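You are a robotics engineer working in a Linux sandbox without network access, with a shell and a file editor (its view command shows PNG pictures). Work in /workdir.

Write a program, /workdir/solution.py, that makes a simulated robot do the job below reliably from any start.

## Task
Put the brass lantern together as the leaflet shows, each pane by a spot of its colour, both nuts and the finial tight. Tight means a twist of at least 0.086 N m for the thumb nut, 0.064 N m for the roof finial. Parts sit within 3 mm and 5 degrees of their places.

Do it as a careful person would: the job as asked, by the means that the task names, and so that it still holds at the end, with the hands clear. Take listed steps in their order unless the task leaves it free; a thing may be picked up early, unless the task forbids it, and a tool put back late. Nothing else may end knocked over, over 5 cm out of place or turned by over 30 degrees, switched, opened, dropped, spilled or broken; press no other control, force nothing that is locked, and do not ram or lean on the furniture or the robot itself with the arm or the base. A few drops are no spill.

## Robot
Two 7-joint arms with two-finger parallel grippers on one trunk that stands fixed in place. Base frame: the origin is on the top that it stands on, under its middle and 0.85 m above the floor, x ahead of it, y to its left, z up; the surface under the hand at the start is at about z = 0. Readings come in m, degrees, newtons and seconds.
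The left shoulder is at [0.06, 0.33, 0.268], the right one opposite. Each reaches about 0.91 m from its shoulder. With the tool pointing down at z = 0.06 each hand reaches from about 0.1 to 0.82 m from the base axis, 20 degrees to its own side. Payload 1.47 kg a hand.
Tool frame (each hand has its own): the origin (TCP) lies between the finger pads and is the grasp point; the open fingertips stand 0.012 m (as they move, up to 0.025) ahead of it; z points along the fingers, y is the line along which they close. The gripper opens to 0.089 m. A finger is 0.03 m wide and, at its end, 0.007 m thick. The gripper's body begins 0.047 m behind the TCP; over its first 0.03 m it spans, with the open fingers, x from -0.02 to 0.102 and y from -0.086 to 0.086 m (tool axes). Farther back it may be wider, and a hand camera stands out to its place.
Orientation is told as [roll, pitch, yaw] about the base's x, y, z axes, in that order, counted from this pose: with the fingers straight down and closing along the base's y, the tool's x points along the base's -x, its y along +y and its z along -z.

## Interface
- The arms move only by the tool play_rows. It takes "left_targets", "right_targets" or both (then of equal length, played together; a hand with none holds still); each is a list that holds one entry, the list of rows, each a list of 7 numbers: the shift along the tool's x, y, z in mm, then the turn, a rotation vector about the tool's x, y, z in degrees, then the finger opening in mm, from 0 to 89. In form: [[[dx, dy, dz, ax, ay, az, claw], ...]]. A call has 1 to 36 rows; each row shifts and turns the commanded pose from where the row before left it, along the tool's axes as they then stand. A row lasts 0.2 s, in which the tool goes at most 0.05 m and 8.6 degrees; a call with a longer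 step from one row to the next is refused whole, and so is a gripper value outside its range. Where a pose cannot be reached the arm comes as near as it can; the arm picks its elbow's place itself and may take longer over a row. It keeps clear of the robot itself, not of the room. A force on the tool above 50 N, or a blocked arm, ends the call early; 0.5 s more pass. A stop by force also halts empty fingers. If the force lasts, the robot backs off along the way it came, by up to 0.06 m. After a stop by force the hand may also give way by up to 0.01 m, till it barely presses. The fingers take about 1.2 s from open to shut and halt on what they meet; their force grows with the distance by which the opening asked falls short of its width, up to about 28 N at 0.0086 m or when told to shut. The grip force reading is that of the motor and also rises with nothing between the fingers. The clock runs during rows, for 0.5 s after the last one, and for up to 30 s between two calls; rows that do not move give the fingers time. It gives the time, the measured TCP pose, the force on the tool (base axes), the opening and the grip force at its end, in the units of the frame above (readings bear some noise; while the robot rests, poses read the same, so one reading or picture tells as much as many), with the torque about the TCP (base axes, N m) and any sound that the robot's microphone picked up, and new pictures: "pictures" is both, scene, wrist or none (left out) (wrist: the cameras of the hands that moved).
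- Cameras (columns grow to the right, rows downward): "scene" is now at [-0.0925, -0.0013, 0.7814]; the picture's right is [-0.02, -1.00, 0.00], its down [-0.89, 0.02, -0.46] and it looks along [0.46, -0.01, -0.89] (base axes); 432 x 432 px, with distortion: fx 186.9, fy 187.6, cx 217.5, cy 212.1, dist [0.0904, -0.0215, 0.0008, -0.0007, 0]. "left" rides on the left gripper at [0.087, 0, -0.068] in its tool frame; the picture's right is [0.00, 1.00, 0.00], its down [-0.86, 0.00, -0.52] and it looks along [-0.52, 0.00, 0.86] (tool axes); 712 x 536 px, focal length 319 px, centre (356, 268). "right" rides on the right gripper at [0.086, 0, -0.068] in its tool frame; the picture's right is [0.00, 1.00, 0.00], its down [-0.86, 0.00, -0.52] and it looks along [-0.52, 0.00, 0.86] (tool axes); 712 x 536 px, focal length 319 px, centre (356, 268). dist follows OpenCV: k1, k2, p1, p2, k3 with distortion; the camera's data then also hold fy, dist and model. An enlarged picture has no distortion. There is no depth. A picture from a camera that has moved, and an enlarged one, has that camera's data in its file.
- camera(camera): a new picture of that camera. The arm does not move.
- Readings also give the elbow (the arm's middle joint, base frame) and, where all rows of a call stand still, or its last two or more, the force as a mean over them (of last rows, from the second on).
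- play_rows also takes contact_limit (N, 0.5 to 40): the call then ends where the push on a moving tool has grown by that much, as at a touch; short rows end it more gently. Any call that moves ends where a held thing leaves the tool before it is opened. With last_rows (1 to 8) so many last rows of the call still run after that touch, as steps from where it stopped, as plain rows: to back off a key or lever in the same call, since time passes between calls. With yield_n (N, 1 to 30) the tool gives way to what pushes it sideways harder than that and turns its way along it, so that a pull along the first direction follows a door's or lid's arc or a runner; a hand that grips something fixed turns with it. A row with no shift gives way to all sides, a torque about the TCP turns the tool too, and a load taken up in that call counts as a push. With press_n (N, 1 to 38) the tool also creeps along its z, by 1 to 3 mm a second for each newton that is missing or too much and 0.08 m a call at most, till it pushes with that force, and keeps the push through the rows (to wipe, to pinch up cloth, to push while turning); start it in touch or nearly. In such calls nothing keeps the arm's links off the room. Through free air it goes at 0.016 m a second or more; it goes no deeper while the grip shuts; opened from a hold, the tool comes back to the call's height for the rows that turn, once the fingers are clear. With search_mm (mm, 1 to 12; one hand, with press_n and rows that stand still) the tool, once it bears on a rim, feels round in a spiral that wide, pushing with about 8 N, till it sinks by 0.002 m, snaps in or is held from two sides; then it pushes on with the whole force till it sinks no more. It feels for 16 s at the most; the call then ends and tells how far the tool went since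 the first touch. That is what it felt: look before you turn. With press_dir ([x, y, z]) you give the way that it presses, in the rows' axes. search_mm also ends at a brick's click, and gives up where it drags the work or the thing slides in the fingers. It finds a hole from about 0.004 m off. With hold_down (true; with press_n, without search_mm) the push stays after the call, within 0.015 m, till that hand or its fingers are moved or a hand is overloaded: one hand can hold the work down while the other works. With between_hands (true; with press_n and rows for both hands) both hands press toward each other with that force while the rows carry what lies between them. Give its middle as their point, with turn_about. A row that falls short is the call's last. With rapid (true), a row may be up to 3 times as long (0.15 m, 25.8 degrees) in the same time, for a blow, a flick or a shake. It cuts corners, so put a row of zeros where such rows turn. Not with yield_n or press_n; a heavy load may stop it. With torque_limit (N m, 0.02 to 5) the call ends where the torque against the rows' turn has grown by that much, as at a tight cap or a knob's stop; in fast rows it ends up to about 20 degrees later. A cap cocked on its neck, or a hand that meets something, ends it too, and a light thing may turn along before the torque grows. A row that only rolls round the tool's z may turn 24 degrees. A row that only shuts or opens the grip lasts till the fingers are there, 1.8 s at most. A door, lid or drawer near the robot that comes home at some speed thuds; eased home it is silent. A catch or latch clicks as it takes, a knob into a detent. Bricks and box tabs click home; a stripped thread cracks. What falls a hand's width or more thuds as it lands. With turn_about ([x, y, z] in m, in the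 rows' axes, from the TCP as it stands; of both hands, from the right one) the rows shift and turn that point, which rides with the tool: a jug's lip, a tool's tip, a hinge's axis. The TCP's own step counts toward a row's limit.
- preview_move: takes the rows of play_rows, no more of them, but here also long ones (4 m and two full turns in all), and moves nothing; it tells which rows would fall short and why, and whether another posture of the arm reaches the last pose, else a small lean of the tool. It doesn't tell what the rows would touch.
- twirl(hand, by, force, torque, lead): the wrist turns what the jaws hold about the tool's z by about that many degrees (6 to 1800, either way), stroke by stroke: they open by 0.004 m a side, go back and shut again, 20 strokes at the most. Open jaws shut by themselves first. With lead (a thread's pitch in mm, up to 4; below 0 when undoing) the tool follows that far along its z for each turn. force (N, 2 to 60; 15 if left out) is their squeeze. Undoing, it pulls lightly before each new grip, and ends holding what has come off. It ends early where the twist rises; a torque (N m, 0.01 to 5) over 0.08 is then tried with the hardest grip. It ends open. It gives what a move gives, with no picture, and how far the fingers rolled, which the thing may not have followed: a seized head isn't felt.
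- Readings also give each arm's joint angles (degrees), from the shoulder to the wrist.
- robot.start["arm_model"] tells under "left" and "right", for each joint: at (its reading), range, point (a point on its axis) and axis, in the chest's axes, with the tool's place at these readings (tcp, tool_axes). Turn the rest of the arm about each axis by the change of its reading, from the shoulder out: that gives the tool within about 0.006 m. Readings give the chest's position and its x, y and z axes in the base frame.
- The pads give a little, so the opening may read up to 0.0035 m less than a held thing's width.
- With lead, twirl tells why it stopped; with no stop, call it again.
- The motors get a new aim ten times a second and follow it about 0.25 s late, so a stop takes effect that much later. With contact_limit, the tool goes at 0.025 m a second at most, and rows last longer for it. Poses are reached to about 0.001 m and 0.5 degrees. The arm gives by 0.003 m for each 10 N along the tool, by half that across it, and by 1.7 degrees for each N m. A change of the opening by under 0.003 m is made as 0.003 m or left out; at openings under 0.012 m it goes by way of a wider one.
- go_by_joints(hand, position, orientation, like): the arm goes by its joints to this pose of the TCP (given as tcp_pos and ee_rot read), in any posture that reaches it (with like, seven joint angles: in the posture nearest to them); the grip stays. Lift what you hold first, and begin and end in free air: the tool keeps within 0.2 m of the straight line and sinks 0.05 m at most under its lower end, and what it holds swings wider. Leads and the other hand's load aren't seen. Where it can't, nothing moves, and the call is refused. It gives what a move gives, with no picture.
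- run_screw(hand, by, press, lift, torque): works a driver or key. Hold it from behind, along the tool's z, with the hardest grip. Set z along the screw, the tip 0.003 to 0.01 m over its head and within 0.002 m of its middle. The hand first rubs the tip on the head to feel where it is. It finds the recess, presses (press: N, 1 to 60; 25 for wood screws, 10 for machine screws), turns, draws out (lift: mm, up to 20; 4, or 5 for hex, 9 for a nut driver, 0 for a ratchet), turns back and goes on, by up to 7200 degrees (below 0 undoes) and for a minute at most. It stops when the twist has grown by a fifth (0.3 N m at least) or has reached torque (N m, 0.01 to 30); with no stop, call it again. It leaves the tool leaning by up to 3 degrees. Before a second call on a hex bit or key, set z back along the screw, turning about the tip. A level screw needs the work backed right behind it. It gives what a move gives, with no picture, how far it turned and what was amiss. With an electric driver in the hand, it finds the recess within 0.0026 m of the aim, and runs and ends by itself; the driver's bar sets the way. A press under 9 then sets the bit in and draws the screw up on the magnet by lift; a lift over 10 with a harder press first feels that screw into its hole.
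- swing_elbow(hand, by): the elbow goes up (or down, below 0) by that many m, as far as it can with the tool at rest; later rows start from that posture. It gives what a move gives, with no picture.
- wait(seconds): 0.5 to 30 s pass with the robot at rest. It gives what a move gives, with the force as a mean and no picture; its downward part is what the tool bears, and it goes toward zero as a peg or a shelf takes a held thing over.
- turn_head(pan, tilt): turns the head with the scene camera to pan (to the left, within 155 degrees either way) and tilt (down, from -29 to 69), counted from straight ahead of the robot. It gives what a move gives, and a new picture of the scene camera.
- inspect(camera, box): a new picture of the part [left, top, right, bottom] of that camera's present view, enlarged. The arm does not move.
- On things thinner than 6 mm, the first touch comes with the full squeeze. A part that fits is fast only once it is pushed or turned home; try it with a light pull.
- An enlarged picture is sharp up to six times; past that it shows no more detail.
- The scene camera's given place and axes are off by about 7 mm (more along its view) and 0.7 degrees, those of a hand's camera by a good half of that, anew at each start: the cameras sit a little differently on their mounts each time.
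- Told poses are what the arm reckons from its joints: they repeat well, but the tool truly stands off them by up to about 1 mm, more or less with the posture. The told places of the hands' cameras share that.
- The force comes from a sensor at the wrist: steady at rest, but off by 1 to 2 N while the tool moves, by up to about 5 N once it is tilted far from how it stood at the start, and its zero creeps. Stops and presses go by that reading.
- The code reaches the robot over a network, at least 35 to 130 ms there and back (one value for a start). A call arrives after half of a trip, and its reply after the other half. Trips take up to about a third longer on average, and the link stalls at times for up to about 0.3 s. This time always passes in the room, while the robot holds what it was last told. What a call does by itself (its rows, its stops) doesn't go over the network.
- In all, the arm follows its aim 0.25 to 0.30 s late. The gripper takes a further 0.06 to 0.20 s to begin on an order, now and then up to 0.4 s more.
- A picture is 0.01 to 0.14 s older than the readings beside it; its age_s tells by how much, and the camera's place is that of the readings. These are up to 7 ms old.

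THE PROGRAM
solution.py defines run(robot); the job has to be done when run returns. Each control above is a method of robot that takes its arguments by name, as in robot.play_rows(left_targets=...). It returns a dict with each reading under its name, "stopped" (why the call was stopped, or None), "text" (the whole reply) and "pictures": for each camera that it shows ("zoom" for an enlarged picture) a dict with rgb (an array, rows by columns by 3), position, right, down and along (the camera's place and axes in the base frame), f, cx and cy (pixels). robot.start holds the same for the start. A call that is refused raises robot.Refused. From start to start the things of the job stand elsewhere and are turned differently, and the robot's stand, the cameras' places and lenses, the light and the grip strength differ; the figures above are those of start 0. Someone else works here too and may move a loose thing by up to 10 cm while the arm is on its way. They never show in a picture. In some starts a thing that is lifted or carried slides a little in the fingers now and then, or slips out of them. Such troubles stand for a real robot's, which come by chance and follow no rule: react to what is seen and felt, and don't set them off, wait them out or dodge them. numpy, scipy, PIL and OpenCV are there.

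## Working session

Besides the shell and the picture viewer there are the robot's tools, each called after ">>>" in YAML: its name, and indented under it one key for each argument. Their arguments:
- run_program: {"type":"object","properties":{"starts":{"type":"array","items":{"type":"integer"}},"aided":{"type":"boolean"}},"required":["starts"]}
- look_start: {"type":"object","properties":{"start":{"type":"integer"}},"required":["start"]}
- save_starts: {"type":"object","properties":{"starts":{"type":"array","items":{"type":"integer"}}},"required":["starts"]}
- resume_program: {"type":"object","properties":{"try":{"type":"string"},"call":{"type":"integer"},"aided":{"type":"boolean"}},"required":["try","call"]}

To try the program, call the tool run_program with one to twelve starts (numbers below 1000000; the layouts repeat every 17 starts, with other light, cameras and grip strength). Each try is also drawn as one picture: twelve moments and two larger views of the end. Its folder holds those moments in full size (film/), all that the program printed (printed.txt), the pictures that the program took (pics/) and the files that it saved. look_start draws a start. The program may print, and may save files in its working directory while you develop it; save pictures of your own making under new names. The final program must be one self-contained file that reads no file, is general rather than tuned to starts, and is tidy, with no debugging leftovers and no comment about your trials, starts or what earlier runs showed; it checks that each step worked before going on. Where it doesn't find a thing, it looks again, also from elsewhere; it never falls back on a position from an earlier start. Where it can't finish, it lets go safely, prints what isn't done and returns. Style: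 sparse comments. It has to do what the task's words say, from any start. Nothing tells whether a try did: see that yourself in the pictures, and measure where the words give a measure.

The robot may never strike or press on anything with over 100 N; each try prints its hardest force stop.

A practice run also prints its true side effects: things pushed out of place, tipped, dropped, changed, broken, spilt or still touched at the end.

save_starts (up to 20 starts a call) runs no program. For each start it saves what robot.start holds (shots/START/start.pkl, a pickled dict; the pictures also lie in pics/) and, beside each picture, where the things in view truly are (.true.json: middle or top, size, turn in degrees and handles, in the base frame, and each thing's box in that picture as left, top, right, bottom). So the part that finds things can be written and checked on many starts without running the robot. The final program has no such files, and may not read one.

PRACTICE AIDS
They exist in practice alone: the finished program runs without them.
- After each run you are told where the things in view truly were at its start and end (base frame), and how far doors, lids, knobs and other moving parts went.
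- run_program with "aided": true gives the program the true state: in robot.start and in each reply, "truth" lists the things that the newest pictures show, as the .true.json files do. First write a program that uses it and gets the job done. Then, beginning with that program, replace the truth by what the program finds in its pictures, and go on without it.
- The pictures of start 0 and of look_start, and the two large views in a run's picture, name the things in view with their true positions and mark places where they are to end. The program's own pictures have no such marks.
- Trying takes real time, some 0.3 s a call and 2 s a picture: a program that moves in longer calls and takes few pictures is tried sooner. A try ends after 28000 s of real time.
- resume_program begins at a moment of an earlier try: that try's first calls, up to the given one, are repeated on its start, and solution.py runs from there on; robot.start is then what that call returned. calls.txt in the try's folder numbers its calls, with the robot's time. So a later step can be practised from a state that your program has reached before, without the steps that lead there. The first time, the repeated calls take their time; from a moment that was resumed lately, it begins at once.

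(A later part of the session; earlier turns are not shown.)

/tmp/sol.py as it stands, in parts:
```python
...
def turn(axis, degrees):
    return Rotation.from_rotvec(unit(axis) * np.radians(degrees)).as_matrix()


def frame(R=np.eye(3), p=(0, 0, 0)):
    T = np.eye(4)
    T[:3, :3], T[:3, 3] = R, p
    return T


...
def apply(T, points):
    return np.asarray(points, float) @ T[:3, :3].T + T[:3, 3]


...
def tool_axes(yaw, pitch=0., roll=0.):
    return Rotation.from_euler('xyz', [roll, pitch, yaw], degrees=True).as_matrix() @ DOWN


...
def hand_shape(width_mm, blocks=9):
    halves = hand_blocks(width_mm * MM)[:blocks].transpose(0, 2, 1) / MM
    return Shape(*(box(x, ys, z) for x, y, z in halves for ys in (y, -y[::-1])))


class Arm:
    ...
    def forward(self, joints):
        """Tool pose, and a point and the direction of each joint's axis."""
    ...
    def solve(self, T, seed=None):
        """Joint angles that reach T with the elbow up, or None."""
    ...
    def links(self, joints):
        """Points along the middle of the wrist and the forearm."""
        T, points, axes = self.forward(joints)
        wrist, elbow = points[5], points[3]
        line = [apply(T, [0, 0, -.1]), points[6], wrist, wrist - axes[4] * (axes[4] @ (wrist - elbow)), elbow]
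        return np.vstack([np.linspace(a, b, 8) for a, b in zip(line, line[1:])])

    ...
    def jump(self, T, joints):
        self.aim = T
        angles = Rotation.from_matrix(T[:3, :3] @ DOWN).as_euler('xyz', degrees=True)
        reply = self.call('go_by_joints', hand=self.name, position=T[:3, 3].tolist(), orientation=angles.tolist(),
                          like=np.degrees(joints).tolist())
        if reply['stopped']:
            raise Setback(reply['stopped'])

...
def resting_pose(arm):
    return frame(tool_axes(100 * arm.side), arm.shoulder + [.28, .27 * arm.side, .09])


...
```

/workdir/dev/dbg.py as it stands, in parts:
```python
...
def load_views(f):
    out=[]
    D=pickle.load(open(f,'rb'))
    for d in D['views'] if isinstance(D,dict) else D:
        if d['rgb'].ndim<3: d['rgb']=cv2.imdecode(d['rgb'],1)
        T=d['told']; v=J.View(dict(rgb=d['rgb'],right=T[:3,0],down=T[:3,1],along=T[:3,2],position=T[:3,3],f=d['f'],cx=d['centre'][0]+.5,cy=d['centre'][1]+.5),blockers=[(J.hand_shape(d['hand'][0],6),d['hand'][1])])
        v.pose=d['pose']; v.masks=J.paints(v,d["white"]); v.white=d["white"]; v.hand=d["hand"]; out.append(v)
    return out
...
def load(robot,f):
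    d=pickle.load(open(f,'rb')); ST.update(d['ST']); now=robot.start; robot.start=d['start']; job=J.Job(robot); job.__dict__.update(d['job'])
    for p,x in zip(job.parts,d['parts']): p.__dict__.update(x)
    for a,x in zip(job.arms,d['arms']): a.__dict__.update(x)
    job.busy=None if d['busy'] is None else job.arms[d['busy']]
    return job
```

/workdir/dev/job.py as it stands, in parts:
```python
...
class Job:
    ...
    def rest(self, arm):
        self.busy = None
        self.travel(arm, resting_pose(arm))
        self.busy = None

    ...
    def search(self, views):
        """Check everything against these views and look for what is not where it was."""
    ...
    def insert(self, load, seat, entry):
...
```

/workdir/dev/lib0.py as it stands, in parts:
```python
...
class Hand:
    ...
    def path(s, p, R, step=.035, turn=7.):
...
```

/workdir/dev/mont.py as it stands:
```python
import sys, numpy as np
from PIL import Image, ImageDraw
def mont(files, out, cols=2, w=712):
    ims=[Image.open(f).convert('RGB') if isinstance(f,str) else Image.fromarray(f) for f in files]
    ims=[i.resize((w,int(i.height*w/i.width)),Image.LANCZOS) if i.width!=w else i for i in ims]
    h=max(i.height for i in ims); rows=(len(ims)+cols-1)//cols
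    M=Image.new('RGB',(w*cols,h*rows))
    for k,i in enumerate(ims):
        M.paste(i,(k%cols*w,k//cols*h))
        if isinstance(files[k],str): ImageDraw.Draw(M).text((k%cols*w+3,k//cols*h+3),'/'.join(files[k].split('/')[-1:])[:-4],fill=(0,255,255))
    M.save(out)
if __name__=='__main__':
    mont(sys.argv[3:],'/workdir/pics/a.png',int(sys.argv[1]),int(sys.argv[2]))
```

```bash
cd /workdir; cat > dev/sb.sh <<'E'
#!/bin/bash
# sb.sh RUN [context]: setbacks with context
for d in /workdir/runs/$1_start*; do echo "== $(basename $d) $(tail -1 $d/printed.txt | cut -c1-100)"; grep -B${2:-2} -h "^\(S[0-9]* \)\?setback\|Traceback\|Error" $d/printed.txt | cut -c1-${3:-190} | head -${4:-24}; done
E
for s in 3 5 7 9 11 13; do echo == $s; grep -B3 "setback" runs/027_start$s/printed.txt | cut -c1-200 | head -36; done
```

```text
== 3
55/135 hold cup [-0.0 -0.0 0.2 -0.1 0.1 0.1] 0.8216 0.0336 [0.0 -1.9 1.7] #4
57/139 lowered False [0.0 -0.1 -0.3 0.1 -0.2 0.1] 
59/141 short {'stopped': None, 't': 140.9, 'right hand out of reach, approached as far as the arm can': 'row 3 (row 3: the arm is stretched; short by 0.008 m and 0.0 degrees)', "right joints allow a t
setback: the arm fell short
60/142 short {'stopped': None, 't': 142.5, 'right hand out of reach, approached as far as the arm can': 'row 4 (row 4: the arm is stretched; short by 0.019 m and 0.0 degrees)', "right joints allow a t
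setback: the arm fell short
61/144 short {'stopped': None, 't': 143.7, 'right hand out of reach, approached as far as the arm can': 'row 1 (row 1: the arm is stretched; short by 0.009 m and 0.0 degrees)', "right joints allow a t
setback: the arm fell short
62/145 short {'stopped': None, 't': 144.7, 'right hand out of reach, approached as far as the arm can': 'row 1 (row 1: the arm is stretched; short by 0.011 m and 0.0 degrees)', "right joints allow a t
setback: the arm fell short
--
102/218 sight candle [0.2179 0.4644 0.0111] d [-0.0003 -0.0068 -0.0006] tilt 89.81 0.6147 0.8236 #9
102/218 plan move candle left None [0.0003 -0.5028 -0.8644] [0.3438 0.3575 0.0230] [0.0 1.0 0.0] 
108/238 sight candle [0.2177 0.4705 0.0113] d [-0.0002 0.0061 0.0001] tilt 89.43 0.6367 0.6653 #10
setback: the candle lies otherwise than it seemed
--
399/807 sight crown [0.3318 0.2405 0.0246] d [-0.0008 0.0013 -0.0005] tilt 0.08499 0.7334 0.8757 #52
402/813 grip crown 0.0208 [-0.6 -0.4 0.1 -0.0 0.1 -0.0] 
404/815   stop play_rows stopped in row 5 (right hand): the held thing left the tool; the commanded pose is now the measured one 
setback: the part slipped out of the fingers
== 5
162/329 lantern base [0.2913 0.0153 0.0124] d [0.2 -0.6 0.3 -0.1 -0.0 0.3] 0.5722 #18
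164/338 lowered False [-5.4 -0.2 -11.9 -0.1 -0.1 -0.2] 
165/340   stop play_rows stopped in row 8 (left hand): the held thing left the tool; the commanded pose is now the measured one 
setback: the part slipped out of the fingers
--
243/449 hold column [0.8 0.6 -1.0 -0.6 0.0 -0.2] 0.8143 0.0139 [-0.1000 0.5000 0.2000] #30
245/450 lantern base [0.2913 0.0155 0.0123] d [0.2 0.1 -0.1 0.1 0.0 0.0] 0.55 #31
247/455 lowered False [-32.0 -0.8 -68.2 -0.3 0.1 0.1] 
setback: the column does not go in
--
334/586 hold column [1.5 0.8 -1.8 -0.2 -2.0 -0.5] 0.7868 0.0139 [0.4000 0.0000 0.2000] #44
336/587 lantern base [0.2915 0.0154 0.0124] d [-0.2 -0.3 0.1 -0.0 0.0 -0.0] 0.5736 #45
338/592 lowered False [-28.6 -0.3 -69.3 -0.2 0.0 -0.1] 
setback: the column does not go in
--
426/716 hold column [2.1 0.7 0.4 -0.4 -1.0 -0.2] 0.7905 0.0136 [0.5000 0.5000 0.4000] #58
428/717 lantern base [0.2911 0.0158 0.0120] d [0.3 0.5 -0.3 0.0 0.0 -0.1] 0.5652 #59
430/722 lowered False [-30.5 -0.7 -68.3 -0.2 -0.2 -0.1] 
setback: the column does not go in
--
517/857 hold column [1.2 0.7 -1.5 -0.2 -1.2 -0.5] 0.8018 0.0139 [0.3000 0.8000 -0.1000] #72
519/858 lantern base [0.2914 0.0157 0.0120] d [-0.1 -0.0 -0.1 0.0 0.0 -0.0] 0.5465 #73
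521/863 lowered False [-29.6 -0.3 -69.3 0.0 -0.0 0.1] 
setback: the column does not go in
--
611/990 hold column [0.8 0.6 -1.1 -0.1 -0.1 -0.1] 0.7913 0.0136 [0.4000 0.0000 0.0000] #86
613/991 lantern base [0.2915 0.0159 0.0122] d [0.3 0.1 -0.2 0.0 -0.1 0.0] 0.5281 #87
615/996 lowered False [-31.8 -0.3 -68.1 -0.1 0.0 -0.1] 
setback: the column does not go in
== 7
465/912 sight roof [0.3423 -0.3389 0.0501] d [-0.0016 -0.0008 -0.0014] tilt 0.2446 0.7239 0.917 #61
468/918 grip roof 0.0219 [-0.1 0.3 -1.1 -0.1 0.2 -0.1] 
470/920   stop play_rows stopped in row 2 (right hand): the held thing left the tool; the commanded pose is now the measured one 
setback: the part slipped out of the fingers
--
566/1284 sight nut [0.3263 -0.1693 0.0227] d [-0.0000 0.0001 -0.0002] tilt 86.76 0.7243 0.9651 #76
569/1290 grip nut 0.0204 [-0.0 0.2 0.0 -0.0 0.1 -0.1] 
571/1293   stop play_rows stopped in row 5 (right hand): the held thing left the tool; the commanded pose is now the measured one 
setback: the part slipped out of the fingers
--
605/1371 hold nut [-0.2 0.2 0.4 -0.1 -1.0 -1.0] 0.6206 0.0204 [-1.4 1.6 -0.5] #80
606/1373   stop play_rows stopped in row 5 (right hand): the arm was blocked (hand on something outside); the commanded pose is now the measured one 
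606/1373 short {'stopped': 'stopped in row 5 (right hand): the arm was blocked (hand on something outside); the commanded pose is now the measured one', 't': 1373.3, "right joints allow a turn about t
setback: stopped in row 5 (right hand): the arm was blocked (hand on something outside); the commanded pose is now the measured one
== 9
79/175 sight cup [0.4443 -0.1352 0.0160] d [0.0009 0.0003 -0.0012] tilt 90.98 0.7471 0.9342 #9
79/175 plan move cup right None [-0.0171 0.0008 -0.9999] [0.2035 0.1236 0.0290] [0.8660 0.5000 0.0000] 
81/194   stop go_by_joints stopped (left hand): the force on the tool passed its limit at 50 N (the readings are from after the stop); the commanded pose is now the measured one 
setback: stopped (left hand): the force on the tool passed its limit at 50 N (the readings are from after the stop); the commanded pose is now the measured one
--
122/274 sight cup [0.2129 0.1296 0.0289] d [0.0003 -0.0002 -0.0006] tilt 92.97 0.6672 0.9373 #15
122/274 plan move cup right 30 [-0.5599 -0.1185 -0.8200] [0.2139 0.1296 0.0135] [-0.0853 -0.0181 0.9962] 
128/288 sight cup [0.2130 0.1294 0.0282] d [0.0001 -0.0003 -0.0007] tilt 87.01 0.6234 0.8179 #16
setback: the cup lies otherwise than it seemed
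--
160/360 hold cup [-0.5 0.0 -0.6 -0.4 -0.0 -0.3] 0.7412 0.0332 [0.1000 -0.4000 -0.4000] #20
162/363 lowered False [-0.6 -0.1 0.2 0.1 0.3 -0.2] 
164/366 short {'stopped': None, 't': 365.9, "right joints allow a turn about the tool's z of": [330.0, -70.0], 'the right wrist leant on something, up to 39 N': '', 'hardest press of base, trunk or ar
setback: the arm fell short
165/367   stop play_rows stopped in row 2 (right hand): the arm was blocked (hand on something outside); the commanded pose is now the measured one 
165/367 short {'stopped': 'stopped in row 2 (right hand): the arm was blocked (hand on something outside); the commanded pose is now the measured one', 't': 366.7, "right joints allow a turn about the
setback: stopped in row 2 (right hand): the arm was blocked (hand on something outside); the commanded pose is now the measured one
--
551/1090 lowered False [-0.2 -0.0 -0.1 0.1 0.2 0.1] 
S553 553/1093 plan seat nut left 40 -161.4 tilt 0.0001146 
559/1106 sight nut [0.3331 0.3424 0.0253] d [-0.0014 0.0032 0.0003] tilt 1.377 0.01622 0 #73
setback: the nut is not where it was
570/1127 search [('nut', ([0.244, 0.331, 0.024], 0, 152))] 
S570 setback: there is no way to take the nut
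== 11
62/136 lowered False [0.9 -0.7 0.0 0.2 -0.1 -0.0] 
S64 64/139 plan base right [0.2918 0.0083 0.0120] 
70/154 sight base [0.4287 -0.0031 0.0734] d [0.0005 -0.0013 -0.0000] tilt 7.862 0.6178 0.9013 #3
setback: the base lies otherwise than it seemed
--
94/204 hold base [1.6 -0.1 -0.3 0.1 -0.4 2.1] 0.1757 0.0059 [0.7 0.4 -8.3] #5
96/207 lowered False [0.5 -0.6 -4.4 -0.1 0.1 0.3] 
99/209 lantern base [0.2958 0.0111 0.0118] d [0.7 -4.0 -0.2 -0.0 -0.0 -1.8] 0.2137 #6
setback: the lantern is not where it was
--
120/256 grip cup 0.0325 [0.3 0.0 0.7 -0.1 0.1 0.0] 
126/269 hold cup [0.0 -0.1 -0.4 0.0 0.1 -0.0] 0.5408 0.0325 [0.1000 -0.1000 -0.3000] #8
128/270 lantern base [0.2955 0.0110 0.0126] d [0.6 -3.8 0.6 -0.0 0.1 -3.6] 0.2607 #9
setback: the lantern is not where it was
--
555/1249 plan move nut right 10 [-0.1173 0.0226 -0.9928] [0.3415 -0.2720 0.0159] [0.0650 0.3689 0.9272] 
561/1265 sight nut [0.3572 -0.1798 0.0227] d [-0.0000 -0.0001 -0.0000] tilt 86.93 0.7219 0.9667 #70
564/1271 grip nut 0.0205 [0.3 0.4 1.1 0.2 0.1 -0.1] 
setback: out of reach
--
633/1410 lowered False [-0.5 0.3 -0.3 0.1 0.1 0.0] 
634/1428 feel [0.6 1.2 0.3 0.0 1.4 0.4] [0.0012 0.0008 -0.0005] 
635/1429 short {'stopped': None, 't': 1428.9, "right joints allow a turn about the tool's z of": [190.0, -150.0]} 
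setback: the arm fell short
--
681/1666 twirl [0.3300 0.0699 0.1567] 0.0307 {'stopped': 'the twist at the wrist rose to the torque asked for', 't': 1665.9, 'fingers rolled': 381.0, 'strokes': 5} 
684/1668 tight [-0.7323 0.0863 0.1602] 0.5896 #85
S684 687/1672 sight finial [0.1257 -0.2346 0.0143] d [0.0004 -0.0006 -0.0001] tilt 89.83 0.6727 0.8896 #86
setback: it found no way there; nothing moved
== 13
434/849 sight roof [0.3793 -0.4237 0.0474] d [-0.0007 -0.0004 0.0019] tilt 8.228 0.7512 0.9001 #57
437/854 grip roof 0.0218 [0.1 0.1 -0.9 -0.1 0.2 0.1] 
439/857   stop play_rows stopped in row 5 (right hand): the held thing left the tool; the commanded pose is now the measured one 
setback: the part slipped out of the fingers
--
455/899 sight roof [0.3975 -0.4456 0.0455] d [-0.0002 -0.0009 0.0035] tilt 6.852 0.7606 0.9039 #58
458/905 grip roof 0.0218 [-0.1 0.1 -1.3 -0.1 0.2 0.2] 
460/907   stop play_rows stopped in row 4 (right hand): the held thing left the tool; the commanded pose is now the measured one 
setback: the part slipped out of the fingers
--
480/954 grip roof 0.0218 [0.4 0.3 -1.1 -0.0 -0.1 -0.2] 
482/958   stop play_rows stopped in row 6 (right hand): the held thing left the tool; the commanded pose is now the measured one 
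482/958   sound thud 
setback: the part slipped out of the fingers
--
591/1334 lowered False [-0.6 -0.3 -0.8 0.0 -0.2 0.2] 
S593 593/1337 plan seat nut right -132 -1.605 tilt 0.0001146 
595/1340 short {'stopped': None, 't': 1340.5, 'right hand out of reach, approached as far as the arm can': 'row 6 (row 6: the arm is stretched; short by 0.03 m and 0.0 degrees)', "right joints allow a
setback: the arm fell short
596/1342 short {'stopped': None, 't': 1341.5, 'right hand out of reach, approached as far as the arm can': 'row 1 (row 1: the arm is stretched; short by 0.021 m and 0.0 degrees)', "right joints allow 
setback: the arm fell short
597/1342 short {'stopped': None, 't': 1342.4, 'right hand out of reach, approached as far as the arm can': 'row 1 (row 1: the arm is stretched; short by 0.019 m and 0.0 degrees)', "right joints allow 
setback: the arm fell short
```

```bash
cd /workdir; ls runs/027_start9 | head -20; ls runs/027_start9/film; sed -n '76,83p;158,167p' runs/027_start9/calls.txt | cut -c1-420; grep -n "^16[0-9]/\|^S1[345]" runs/027_start9/printed.txt | cut -c1-420
```

```text
calls.txt
film
film.png
o001.jpg
o001.pkl
o002.jpg
o002.pkl
o003.jpg
o003.pkl
o004.jpg
o004.pkl
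o005.jpg
o005.pkl
o006.jpg
o006.pkl
o007.jpg
o007.pkl
o008.jpg
o008.pkl
o009.jpg
00_0s.png
01_38s.png
02_84s.png
03_139s.png
04_191s.png
05_274s.png
06_345s.png
07_483s.png
08_601s.png
09_826s.png
10_972s.png
11_1135s.png
76 168.1 s inspect
77 174.5 s go_by_joints
78 175.3 s play_rows
79 175.3 s inspect
80 191.2 s play_rows
81 194.1 s go_by_joints
82 196.0 s play_rows
83 197.6 s go_by_joints
158 354.6 s play_rows
159 359.6 s play_rows
160 359.7 s inspect
161 361.6 s play_rows
162 363.1 s play_rows
163 364.3 s play_rows
164 365.9 s play_rows
165 366.7 s play_rows
166 368.3 s play_rows
167 369.9 s go_by_joints
37:S141 143/322 sight cup [0.2126 0.1294 0.0294] d [-0.0005 -0.0000 0.0012] tilt 92.66 0.6881 0.9589 #17
42:160/360 hold cup [-0.5 0.0 -0.6 -0.4 -0.0 -0.3] 0.7412 0.0332 [0.1000 -0.4000 -0.4000] #20
43:162/363 lowered False [-0.6 -0.1 0.2 0.1 0.3 -0.2] 
44:164/366 short {'stopped': None, 't': 365.9, "right joints allow a turn about the tool's z of": [330.0, -70.0], 'the right wrist leant on something, up to 39 N': '', 'hardest press of base, trunk or arm so far': '39 N', 'stops so far': '1, the hardest at 50 N'} 
46:165/367   stop play_rows stopped in row 2 (right hand): the arm was blocked (hand on something outside); the commanded pose is now the measured one 
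47:165/367 short {'stopped': 'stopped in row 2 (right hand): the arm was blocked (hand on something outside); the commanded pose is now the measured one', 't': 366.7, "right joints allow a turn about the tool's z of": [330.0, -70.0], 'the right wrist leant on something, up to 43 N': '', 'hardest press of base, trunk or arm so far': '40 N', 'stops so far': '2, the hardest at 50 N', 'stopped in row 2 (right hand)': 'th
```

View /workdir/runs/027_start9/film.png

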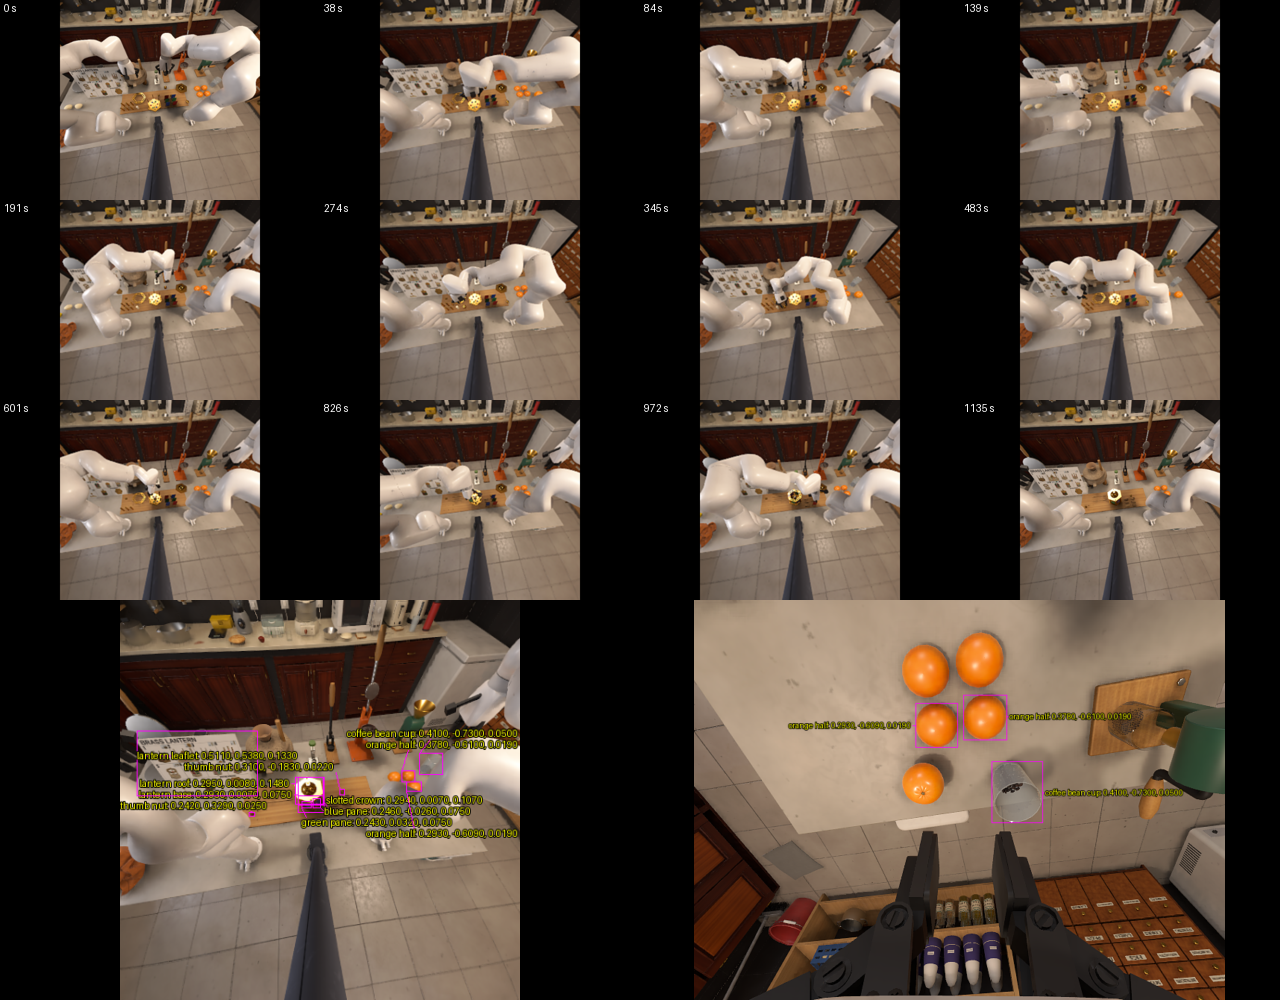

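```bash
cd /workdir; ls runs/027_start9/pics | head -5; python - <<'E'
import sys; sys.path.insert(0,'dev')
from dbg import *
import glob
from mont import mont
v=load_views(sorted(glob.glob('runs/027_start9/views*.pkl'))[0])
print([x.eye for x in v])
from PIL import Image
a=np.array(Image.open('runs/027_start9/film/04_191s.png').convert('RGB')); print(a.shape)
h=a.shape[0]
b=np.array(Image.open('runs/027_start9/film/11_1135s.png').convert('RGB'))
c=lambda a:a[int(.1*h):int(.62*h),int(.08*h):int(.85*h)]
mont([c(a),c(b),v[0].rgb,v[2].rgb],'pics/a.png',2,640)
E
grep -n "^\(S[0-9]* \)\?\(58[0-9]\|59[0-9]\|60[0-9]\)/" runs/027_start7/printed.txt | cut -c1-520; grep -B4 -A2 "^143/" runs/027_start9/printed.txt | cut -c1-200;  grep "plan move cup" runs/027_start[39]/printed.txt
```

```text
000_left.json
000_left.png
000_right.json
000_right.png
000_scene.json
[array([0.3037, 0.3065, 0.4321]), array([0.3637, 0.0833, 0.4198]), array([ 0.2996, -0.3096,  0.4313]), array([ 0.3661, -0.0764,  0.4194])]
(400, 640, 3)
172:586/1321 search [('nut', ([0.332, -0.177, 0.024], 86, 77))] 
173:S586 588/1326 sight nut [0.3319 -0.1773 0.0230] d [-0.0005 0.0001 -0.0010] tilt 86.95 0.7623 0.9728 #77
174:590/1331 sight nut [0.3321 -0.1774 0.0231] d [0.0002 -0.0001 0.0001] tilt 87.06 0.7522 0.9567 #78
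175:590/1331 plan move nut right 10 [0.0276 0.1198 -0.9924] [0.3314 -0.2867 0.0159] [0.0650 -0.3689 0.9272] 
176:596/1351 sight nut [0.3319 -0.1773 0.0230] d [-0.0003 0.0000 -0.0001] tilt 86.97 0.7403 0.9444 #79
177:599/1357 grip nut 0.0204 [-0.1 0.1 -0.1 -0.1 0.1 0.1] 
178:605/1371 hold nut [-0.2 0.2 0.4 -0.1 -1.0 -1.0] 0.6206 0.0204 [-1.4 1.6 -0.5] #80
179:606/1373   stop play_rows stopped in row 5 (right hand): the arm was blocked (hand on something outside); the commanded pose is now the measured one 
180:606/1373 short {'stopped': 'stopped in row 5 (right hand): the arm was blocked (hand on something outside); the commanded pose is now the measured one', 't': 1373.3, "right joints allow a turn about the tool's z of": [10.0, -340.0], 'the right wrist leant on something, up to 56 N': '', 'hardest press of base, trunk or arm so far': '53 N', 'stops so far': 1, 'stopped in row 5 (right hand)': 'the arm was blocked (hand on something outside); the commanded pose is now the measured one'} 
runs/027_start3/printed.txt:37/86 plan move cup right 30 [-0.4332 0.1798 -0.8832] [0.2032 0.1764 0.0135] [-0.0770 -0.0409 0.9962] 
runs/027_start9/printed.txt:79/175 plan move cup right None [-0.0171 0.0008 -0.9999] [0.2035 0.1236 0.0290] [0.8660 0.5000 0.0000] 
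runs/027_start9/printed.txt:98/221 plan move cup right None [-0.0235 0.0012 -0.9997] [0.2035 0.1236 0.0290] [0.8660 0.5000 0.0000] 
runs/027_start9/printed.txt:122/274 plan move cup right 30 [-0.5599 -0.1185 -0.8200] [0.2139 0.1296 0.0135] [-0.0853 -0.0181 0.9962] 
runs/027_start9/printed.txt:145/326 plan move cup right 30 [-0.5622 -0.1192 -0.8184] [0.2139 0.1296 0.0135] [-0.0853 -0.0181 0.9962] 
```

View /workdir/pics/a.png

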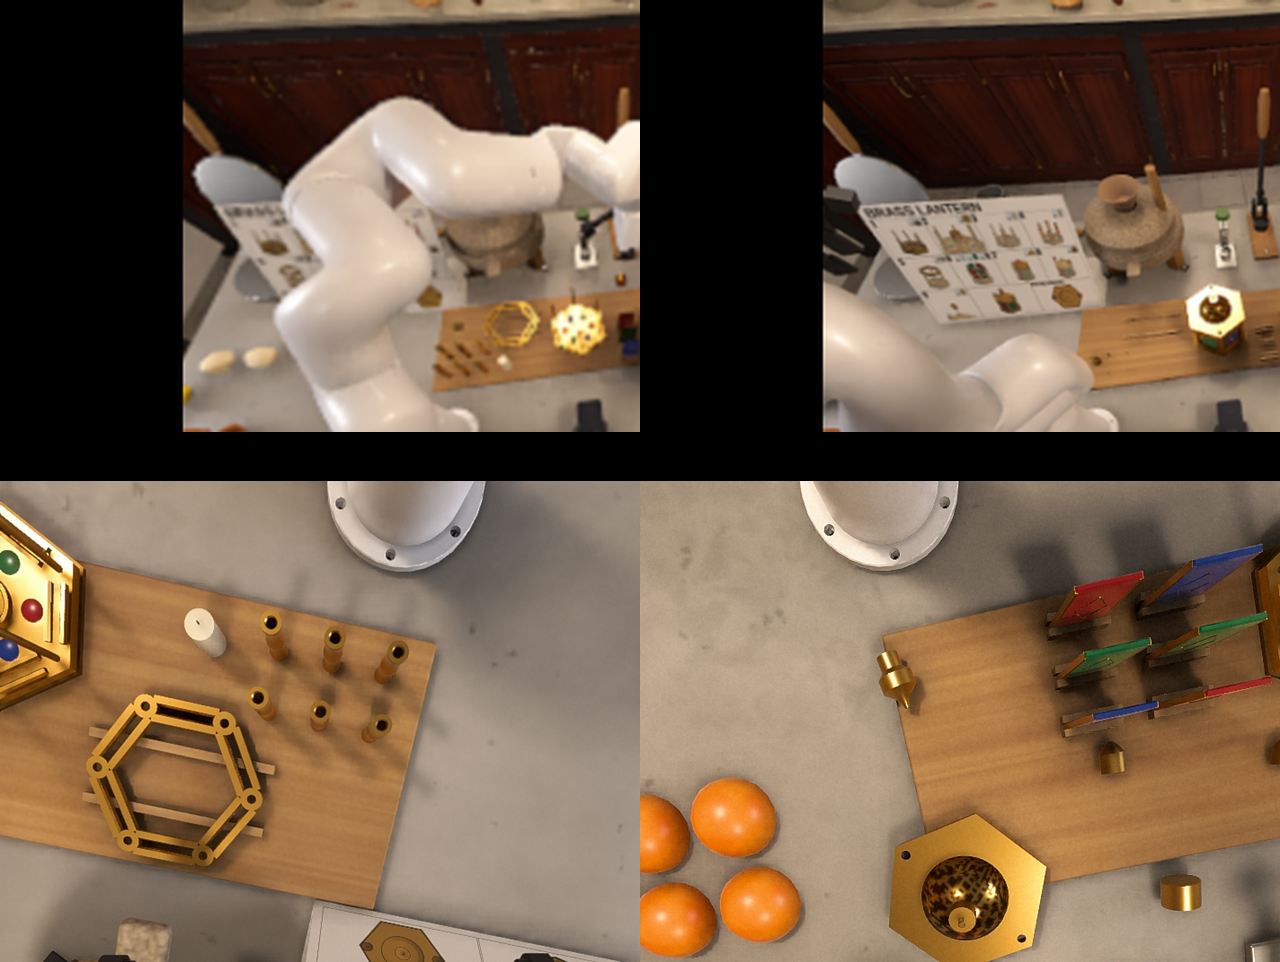

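```bash
cd /workdir
cat > solution.py <<'E'
import sys; sys.path.insert(0,'/workdir/dev')
from dbg import *
from job import *
import re
def run(robot):
    job=J.Job(robot); D=[]; rng=np.random.default_rng(0)
    for a in job.arms: job.rest(a)
    for arm,idle in (job.arms,job.arms[::-1]):
        s=idle.side
        for k,(off,yaw) in enumerate((((.28,.27,.09),100),((.1,.48,.2),130),((-.12,.45,.2),160))):
            T=frame(tool_axes(yaw*s),idle.shoulder+np.array(off)*[1,s,1])
            try: idle.jump(T,idle.solve(T))
            except Setback as e: print('rest',k,e); continue
            for yaw,pitch,roll in ((0,0,0),(90,0,0),(-120,0,0),(60,20,0),(-60,-20,0),(0,0,25),(0,0,-25),(0,25,0)):
                R=turn([0,1,0],pitch)@turn([1,0,0],roll)@tool_axes(yaw*s)
                T=frame(R,(.28,-.05*s,.25)); q=arm.solve(T)
                if q is None: continue
                try: arm.jump(T,q)
                except Setback as e: print('go',e); continue
                for x,z in ((.13,.03),(.19,.03),(.25,.03),(.15,.15),(.22,.15),(.15,.28),(.22,.28),(.3,.28)):
                    first=np.array([x,0,z])-arm.pose[:3,3]
                    rows=[[*(arm.pose[:3,:3].T@first*1000),0,0,0,89]]+[[*(arm.pose[:3,:3].T@[0,10*s,0]),0,0,0,89]]*35
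                    r=robot.preview_move(**{arm.name+'_targets':[np.array(rows).tolist()]})
                    D.append(dict(arm=arm.name,rest=k,q=arm.joints,idle=idle.joints,R=arm.pose[:3,:3],x=x,z=z,s=s,text=r['text']))
            job.busy=None; T=resting_pose(arm); arm.jump(T,arm.solve(T))
        T=resting_pose(idle); idle.jump(T,idle.solve(T))
    pickle.dump(dict(D=D,start=robot.start),open('prev.pkl','wb')); print(D[0]['text'][:600]); print(D[5]['text'][:600])
E
```

```text
(no output)
```

>>> run_program:
  starts: [0]

```text
start 0: the program ran to its end; ended at 219 s after 452 calls; force stops 0; side effects: none; picture: runs/028_start0/film.png
truly, at the start (base frame, m): lantern base middle [0.292, 0.015, 0.075], turned -90.0 degrees; candle cup middle [0.212, 0.14, 0.024], turned -90.0 degrees; short candle middle [0.362, 0.338, 0.037], turned 38.0 degrees; lantern column middle [0.207, 0.345, 0.05], turned -90.0 degrees; lantern column middle [0.207, 0.3, 0.05], turned -90.0 degrees; lantern column middle [0.207, 0.255, 0.05], turned -90.0 degrees; lantern column middle [0.257, 0.345, 0.05], turned -90.0 degrees; lantern column middle [0.257, 0.3, 0.05], turned -90.0 degrees; lantern column middle [0.257, 0.255, 0.05], turned -90.0 degrees; slotted crown middle [0.332, 0.19, 0.024], turned -90.0 degrees; red pane middle [0.198, -0.195, 0.059], turned -90.0 degrees; green pane middle [0.238, -0.12, 0.059], turned -90.0 degrees; blue pane middle [0.278, -0.195, 0.059], turned -90.0 degrees; red pane middle [0.278, -0.12, 0.059], turned -90.0 degrees; green pane middle [0.238, -0.195, 0.059], turned -90.0 degrees; blue pane middle [0.198, -0.12, 0.059], turned -90.0 degrees
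truly, at the end (base frame, m): lantern base middle [0.292, 0.015, 0.075], turned -90.0 degrees; candle cup middle [0.212, 0.14, 0.024], turned -90.0 degrees; short candle middle [0.362, 0.338, 0.037], turned 38.0 degrees; lantern column middle [0.207, 0.3, 0.05], turned -90.0 degrees; lantern column middle [0.207, 0.255, 0.05], turned -90.0 degrees; lantern column middle [0.257, 0.345, 0.05], turned -90.0 degrees; lantern column middle [0.257, 0.3, 0.05], turned -90.0 degrees; lantern column middle [0.257, 0.255, 0.05], turned -90.0 degrees; slotted crown middle [0.332, 0.19, 0.024], turned -90.0 degrees; red pane middle [0.198, -0.195, 0.059], turned -90.0 degrees; green pane middle [0.238, -0.12, 0.059], turned -90.0 degrees; blue pane middle [0.278, -0.195, 0.059], turned -90.0 degrees; red pane middle [0.278, -0.12, 0.059], turned -90.0 degrees; green pane middle [0.238, -0.195, 0.059], turned -90.0 degrees; blue pane middle [0.198, -0.12, 0.059], turned -90.0 degrees; lantern roof middle [0.38, -0.323, 0.047], turned 13.0 degrees
left hand would fall short: row 19, 20, 21, 22, 23, 24, 25, 26, 27, 28, 29, 30, 31, 32, 33, 34, 35, 36 (row 19: the arm would meet the other arm; short by 0.011 m and 0.0 degrees; no clear posture reaches the last pose from here)
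left hand would fall short: row 15, 16, 17, 18, 19, 20, 21, 22, 23, 24, 25, 26, 27, 28, 29, 30, 31, 32, 33, 34, 35, 36 (row 15: the arm would meet the other arm; short by 0.004 m and 0.0 degrees; no clear posture reaches the last pose from here)
```

```bash
cd /workdir/dev; cat > t_prev.py <<'E'
from dbg import *
from job import *
import re,collections
P=pickle.load(open('../runs/028_start0/prev.pkl','rb'))
class F: start=P['start']
arms={n:Arm(F,n) for n in('left','right')}
rows=[]
for d in P['D']:
    m=re.search(r'\(row (\d+): ([^;]*); short by ([\d.]+)',d['text'])
    if not m: rows.append((d,'free',None,None)); continue
    k,why,by=int(m[1]),m[2],float(m[3]); a=arms[d['arm']]
    y=max((k-1)*.01-min(by,.01),0)
    q=d['q'].copy()
    for yy in np.linspace(0,y,4):
        q=a.solve(frame(d['R'],(d['x'],yy*d['s'],d['z'])),q) if q is not None else None
    rows.append((d,why,y,q) if k>1 else (d,why+' row1',y,q))
print(collections.Counter((d['arm'],d['rest'],w) for d,w,_,_ in rows))
for w in set(w for _,w,_,_ in rows):
    Q=np.degrees([q for _,x,_,q in rows if x==w and q is not None]); 
    if len(Q): print(w,len(Q),'j4',np.percentile(Q[:,3],[0,25,50,75,100]))
for n in arms:
  for r in range(3):
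    print(n,r,[round(np.mean([y if y is not None else .35 for d,w,y,q in rows if d['arm']==n and d['rest']==r and (d['x'],d['z'])==xz]),3) for xz in ((.13,.03),(.19,.03),(.25,.03),(.15,.15),(.22,.15),(.15,.28),(.22,.28),(.3,.28))])
pickle.dump(rows,open('/tmp/rows.pkl','wb'))
print(np.degrees(arms['left'].limits).round())
E
python t_prev.py
```

```text
Counter({('left', 1, 'the arm would meet the other arm'): 43, ('right', 1, 'the arm would meet the other arm'): 41, ('left', 0, 'the arm would meet the other arm'): 40, ('right', 0, 'the arm would meet the other arm'): 40, ('left', 2, 'the arm would meet the other arm'): 36, ('right', 2, 'the arm would meet the other arm'): 36, ('left', 2, "the arm would meet the robot's body"): 12, ('right', 2, "the arm would meet the robot's body"): 12, ('left', 0, 'the arm is stretched'): 9, ('right', 0, 'the arm is stretched'): 9, ('left', 1, "the arm would meet the robot's body"): 8, ('left', 1, 'the arm is stretched'): 8, ('left', 2, 'the arm is stretched'): 8, ('right', 1, "the arm would meet the robot's body"): 8, ('right', 1, 'the arm is stretched'): 8, ('right', 2, 'the arm is stretched'): 8, ('left', 0, "the arm would meet the robot's body"): 5, ('right', 0, "the arm would meet the robot's body"): 5, ('left', 0, 'free'): 4, ('left', 0, 'joint 7 at its end (1 is at the shoulder)'): 4, ('left', 2, 'free'): 4, ('right', 0, 'free'): 4, ('right', 0, 'joint 7 at its end (1 is at the shoulder)'): 4, ('right', 2, 'free'): 4, ('right', 1, 'free'): 3, ('left', 0, 'joint 1 at its end (1 is at the shoulder)'): 2, ('left', 1, 'joint 7 at its end (1 is at the shoulder)'): 2, ('left', 1, 'joint 1 at its end (1 is at the shoulder)'): 2, ('left', 2, 'joint 7 at its end (1 is at the shoulder)'): 2, ('left', 2, 'joint 1 at its end (1 is at the shoulder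)'): 2, ('right', 0, 'joint 1 at its end (1 is at the shoulder)'): 2, ('right', 1, 'joint 7 at its end (1 is at the shoulder)'): 2, ('right', 1, 'joint 1 at its end (1 is at the shoulder)'): 2, ('right', 2, 'joint 7 at its end (1 is at the shoulder)'): 2, ('right', 2, 'joint 1 at its end (1 is at the shoulder)'): 2, ('left', 1, 'free'): 1})
the arm is stretched 40 j4 [22.7176 23.5137 27.6495 29.5835 31.7873]
joint 1 at its end (1 is at the shoulder) 6 j4 [124.7262 124.813  124.8643 124.9125 125.0633]
the arm would meet the robot's body 32 j4 [ 67.9986  98.7208 105.9117 117.7489 152.9241]
the arm would meet the other arm 209 j4 [ 41.1526  87.0757 100.5767 109.4141 138.6898]
left 0 [np.float64(0.131), np.float64(0.207), np.float64(0.295), np.float64(0.157), np.float64(0.221), np.float64(0.14), np.float64(0.208), np.float64(0.283)]
left 1 [np.float64(0.152), np.float64(0.219), np.float64(0.291), np.float64(0.19), np.float64(0.231), np.float64(0.194), np.float64(0.233), np.float64(0.282)]
left 2 [np.float64(0.156), np.float64(0.231), np.float64(0.304), np.float64(0.215), np.float64(0.265), np.float64(0.215), np.float64(0.25), np.float64(0.283)]
right 0 [np.float64(0.131), np.float64(0.21), np.float64(0.296), np.float64(0.158), np.float64(0.222), np.float64(0.14), np.float64(0.208), np.float64(0.282)]
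right 1 [np.float64(0.153), np.float64(0.22), np.float64(0.295), np.float64(0.189), np.float64(0.231), np.float64(0.192), np.float64(0.233), np.float64(0.282)]
right 2 [np.float64(0.156), np.float64(0.232), np.float64(0.304), np.float64(0.215), np.float64(0.264), np.float64(0.213), np.float64(0.25), np.float64(0.283)]
[[-171. -112. -171.    1. -171.  -91. -171.]
 [ 171.  114.  171.  177.  171.  174.  171.]]
```

```bash
cd /workdir/dev; cat > t_prev2.py <<'E'
from dbg import *
from job import *
from scipy.spatial.distance import cdist
P=pickle.load(open('../runs/028_start0/prev.pkl','rb'))
class F: start=P['start']
arms={n:Arm(F,n) for n in('left','right')}
rows=[r for r in pickle.load(open('/tmp/rows.pkl','rb')) if r[3] is not None]
a=arms['left']; T,p,ax=a.forward(a.zero); print(T[:3,3],p,ax,np.degrees(a.zero))
def parts(arm,q):
    T,p,ax=arm.forward(q); return T,p,ax
for why in ('the arm would meet the other arm',"the arm would meet the robot's body"):
  for rest in (0,2):
    out=[]
    for d,w,y,q in rows:
        if w!=why or d['rest']!=rest: continue
        a=arms[d['arm']]; o=arms['right' if d['arm']=='left' else 'left']
        T,p,ax=a.forward(q); U,op,oax=o.forward(d['idle'])
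        L=a.links(q)
        if 'other' in why:
            col=np.linspace(o.shoulder*[1,1,0],o.shoulder,14); up=np.linspace(o.shoulder,op[3],10)
        else: col=np.linspace([0,0,0],[0,0,.3],10); up=np.linspace([-.04, 0, 0], [-.08, 0, .8], 20)
        H=apply(T,hand_shape(89).points); axis=apply(T,np.linspace([0,0,-.06],[0,0,0],4)); cam=apply(T,[[.087,0,-.08]])
        out.append([d['s'],d['x'],d['z'],y]+[cdist(A,B).min() for A in (axis,cam,L[:8],L[8:16],L[16:]) for B in (col,up)])
    out=np.array(out); print(why,rest,len(out))
    if rest==2:
        for r in out[out[:,0]>0][::2]: print((r*1000).round().astype(int)[1:])
E
python t_prev2.py
```

```text
[0.4328 0.1651 0.2557] [[0.06   0.3299 0.2682]
 [0.06   0.3299 0.2682]
 [0.0077 0.3722 0.5534]
 [0.0542 0.3509 0.5651]
 [0.3649 0.1997 0.5025]
 [0.3649 0.1997 0.5025]
 [0.4328 0.1654 0.4055]] [[ 0.      0.     -1.    ]
 [ 0.6289  0.7775  0.    ]
 [ 0.1784 -0.1444 -0.9733]
 [ 0.4278  0.9022 -0.0554]
 [-0.8222  0.4139  0.3907]
 [ 0.4489  0.8936 -0.0018]
 [ 0.0004  0.0018  1.    ]] [  38.97  -13.27  -13.96  125.93   -3.34   66.97 -153.33]
the arm would meet the other arm 0 72
the arm would meet the other arm 2 63
[150 150 230 134 146 100 107 134 134 138 138 231 218]
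[150 280 196 162 162 163 153 196 184 228 197 341 281]
[190  30 262 147 231 202 257 146 171 147 165 182 182]
[220 150 284 166 176 208 212 166 166 169 169 225 209]
[220 280 274 170 170 233 230 203 185 234 193 321 245]
[220 150 266 172 182 204 207 172 172 175 175 235 221]
[220 280 236 186 186 224 213 217 204 246 214 338 273]
[150 150 170 174 185  87 105 166 166 166 166 264 258]
[150 280 196 161 161  96  80 180 167 207 175 324 267]
[150 150 245 124 156 118 127 155 158 174 174 273 273]
[150 280 230 135 135 158 151 197 188 237 217 346 323]
[130  30 132 186 262 165 234 152 183 152 168 175 175]
[250  30 245 199 271 115 202 191 217 177 177 177 177]
[220 150 204 189 199 118 126 173 173 173 173 216 191]
[150 150 256 117 151  87  87 151 154 171 171 247 237]
[150 280 225 139 139 166 141 197 186 237 212 347 294]
the arm would meet the robot's body 0 6
the arm would meet the robot's body 2 16
[130  30 200 239 264 205 219 239 267 174 215 141 166]
[130  30 215 251 276 339 364 251 278 185 224 147 165]
[130  30  11 111 154 107 137  79 127  79 127 101 150]
[130  30 220 256 280 236 257 280 310 251 294 201 221]
```

```bash
cd /workdir; grep -h "roof\|search\|sound" runs/027_start13/printed.txt | cut -c1-170 | head -22; sed -n '436,440p;457,461p;479,483p' runs/027_start13/calls.txt | tr '\n' ';'; echo; grep -h "hold roof" runs/02*/printed.txt | cut -c1-120;  grep -h -A3 "slipped" runs/027_start7/printed.txt | grep search | cut -c1-150; grep -h "search\|calib" runs/027_start3/printed.txt runs/027_start5/printed.txt | cut -c1-260 | head -14
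```

```text
33/64 search [('roof', ([0.38, -0.423, 0.046], 8, 97)) ('finial', ([0.192, -0.437, 0.022], 91, 176)) ('nut', ([0.388, -0.251, 0.023], 87, -132)) ('candle', ([0.305, 0.326
S427 427/832 plan seat roof right 22.62 103.4 tilt 0.0001146 
434/849 sight roof [0.3793 -0.4237 0.0474] d [-0.0007 -0.0004 0.0019] tilt 8.228 0.7512 0.9001 #57
437/854 grip roof 0.0218 [0.1 0.1 -0.9 -0.1 0.2 0.1] 
450/883 search [('roof', ([0.398, -0.445, 0.042], 5, 99))] 
S450 450/883 plan seat roof right 23.8 103.4 tilt 0.0001146 
455/899 sight roof [0.3975 -0.4456 0.0455] d [-0.0002 -0.0009 0.0035] tilt 6.852 0.7606 0.9039 #58
458/905 grip roof 0.0218 [-0.1 0.1 -1.3 -0.1 0.2 0.2] 
471/934 search [('roof', ([0.401, -0.449, 0.044], 7, 101))] 
S471 471/934 plan seat roof right 25.84 103.4 tilt 0.0001146 
477/949 sight roof [0.4003 -0.4494 0.0453] d [-0.0012 -0.0006 0.0010] tilt 6.701 0.7587 0.907 #59
480/954 grip roof 0.0218 [0.4 0.3 -1.1 -0.0 -0.1 -0.2] 
482/958   sound thud 
493/984 search [('roof', ([0.412, -0.467, 0.043], 6, 100))] 
S493 493/984 plan seat roof right 25.12 103.4 tilt 0.0001146 
498/1000 sight roof [0.4115 -0.4673 0.0444] d [-0.0010 0.0000 0.0016] tilt 6.035 0.7539 0.907 #60
501/1006 grip roof 0.0218 [0.2 0.3 -1.3 -0.1 -0.2 0.1] 
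508/1016 hold roof [-0.8 -0.0 0.7 0.3 0.2 -0.1] 0.665 0.0218 [0.7 0.6 -1.7] #62
556/1115 lantern roof [0.2913 -0.0884 0.1113] d [0.4 -1.2 -0.5 -0.1 0.1 -0.2] 0.602 #69
436 852.8 s play_rows;437 854.2 s play_rows;438 855.4 s play_rows;439 857.0 s play_rows;440 863.0 s go_by_joints;457 903.4 s play_rows;458 904.8 s play_rows;459 906.0 s play_rows;460 907.2 s play_rows;461 913.1 s go_by_joints;479 953.1 s play_rows;480 954.5 s play_rows;481 955.8 s play_rows;482 957.8 s play_rows;483 963.6 s go_by_joints;
403/725 hold roof [1.1 0.2 1.2 -0.1 -0.3 0.2] 0.5854 0.0218 [0.6 0.4 -1.3] #64
488/969 hold roof [0.3 0.1 1.4 -0.1 0.2 -0.1] 0.5801 0.0217 [0.0 -0.9 -1.2] #58
508/1016 hold roof [-0.8 -0.0 0.7 0.3 0.2 -0.1] 0.665 0.0218 [0.7 0.6 -1.7] #62
496/982 hold roof [-0.2 0.1 -0.6 -0.4 0.4 -0.1] 0.616 0.0219 [-0.9 0.9 -2.0] #64
523/1029 hold roof [0.0 -0.2 1.4 0.1 0.0 -0.1] 0.5824 0.0216 [-0.1 -0.2 -1.5] #68
482/948 search [('roof', ([0.345, -0.339, 0.049], 1, 4))] 
586/1321 search [('nut', ([0.332, -0.177, 0.024], 86, 77))] 
22/43 calib right [-0.4 0.6 -7.6 0.1 -0.3 -0.2] [0.2918 0.0650 0.0121] [0.73 0.75 0.71 0.73] 1.89 
33/63 calib left [-2.0 -4.4 -4.1 0.0 -0.1 -0.0] [0.2924 0.0649 0.0122] [0.72 0.71 0.73 0.76] 1.094 
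33/63 search [('roof', ([0.417, -0.253, 0.047], 7, 114)) ('cup', ([0.161, 0.194, 0.02], 35, 1)) ('finial', ([0.211, -0.205, 0.027], 91, -22)) ('nut', ([0.401, -0.039, 0.023], 86, -155)) ('candle', ([0.219, 0.47, 0.012], 88, -90)) ('nut', ([0.461, -0.084, 0.01]
75/169 search [] 
120/260 search [] 
22/43 calib right [-1.3 0.2 -7.1 0.1 -0.3 -0.1] [0.2915 0.0152 0.0121] [0.7 0.72 0.66 0.66] 1.774 
33/62 calib left [-0.4 1.5 6.9 -0.1 0.0 0.0] [0.2909 0.0153 0.0120] [0.69 0.67 0.64 0.7] 1.723 
33/62 search [('finial', ([0.2, -0.26, 0.027], 93, -78)) ('nut', ([0.399, -0.05, 0.024], 88, 59)) ('nut', ([0.423, -0.135, 0.011], 86, 100))] 
176/360 search [('column', None)] 
268/495 search [('column', None)] 
359/627 search [('column', None)] 
451/763 search [('column', None)] 
544/900 search [('column', None)] 
```

```bash
cd /workdir/dev; cat > t_prev3.py <<'E'
from dbg import *
from job import *
from scipy.spatial.distance import cdist
from scipy.optimize import least_squares
P=pickle.load(open('../runs/028_start0/prev.pkl','rb'))
class F: start=P['start']
arms={n:Arm(F,n) for n in('left','right')}
rows=[r for r in pickle.load(open('/tmp/rows.pkl','rb')) if r[3] is not None and 'other' in r[1]]
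for n,a in arms.items():
    T,p,ax=a.forward(a.zero); print(n,np.cross(ax[5],ax[6])@(p[6]-p[5]), np.cross(ax[1],UP)@(T[:3,3]-p[1]))
for name in arms:
  D=[]
  for d,w,y,q in rows:
    if d['arm']!=name: continue
    a=arms[d['arm']]; o=arms['right' if d['arm']=='left' else 'left']; D.append((a.forward(q),o.forward(d['idle']),a.links(q)))
  def gaps(x):
    out=[]
    for (T,p,ax),(U,op,oax),L in D:
        A=[(np.linspace(p[5],p[5]+x[0]*ax[5],4),x[1]),(L[:16],x[2]),(L[16:],x[3]),(apply(T,[[.087,0,-.08]]),x[4]),(apply(T,[[0,0,-.06],[0,0,0]]),x[8])]
        B=[(np.linspace(op[1],op[1]+x[5]*oax[1],4),.08),(np.linspace(op[1],op[2],12),x[6]),(np.linspace(op[1]*[1,1,0],op[1],10),x[7])]
        out.append(min(cdist(a,b).min()-r-s for a,r in A for b,s in B))
    return np.array(out)
  for s in(-.05,.05):
    for t in(-.05,.05):
        x0=np.array([s,.06,.06,.06,.03,t,.08,.08,.05]); r=least_squares(lambda x:np.r_[gaps(x),.1*(x-x0)],x0,x_scale=.01,max_nfev=15)
        print(name,(r.x*1e3).round(),(gaps(r.x).std()*1e3).round(1))
E
python t_prev3.py
```

```text
left 0.07602777312264794 0.39349049786921597
right -0.07601108973676912 0.373520484426804
left [  2.  89.  73.  60.  15. -50. 105.  91.  59.] 20.9
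left [12. 74. 48. 60.  6. 66. 99. 89. 47.] 16.2
left [ 50.  60.  81.  60.  20. -50. 100.  86.  64.] 21.2
left [50. 47. 50. 47.  7. 71. 95. 97. 42.] 15.8
right [-50.  49.  50.  49.   6. -72.  97.  97.  42.] 15.6
right [-50.  60.  80.  60.  21.  50. 100.  86.  65.] 21.5
right [ -0.  79.  45.  60.   5. -68. 100.  89.  46.] 15.1
right [ -1.  90.  71.  60.  16.  50. 106.  92.  60.] 21.1
```

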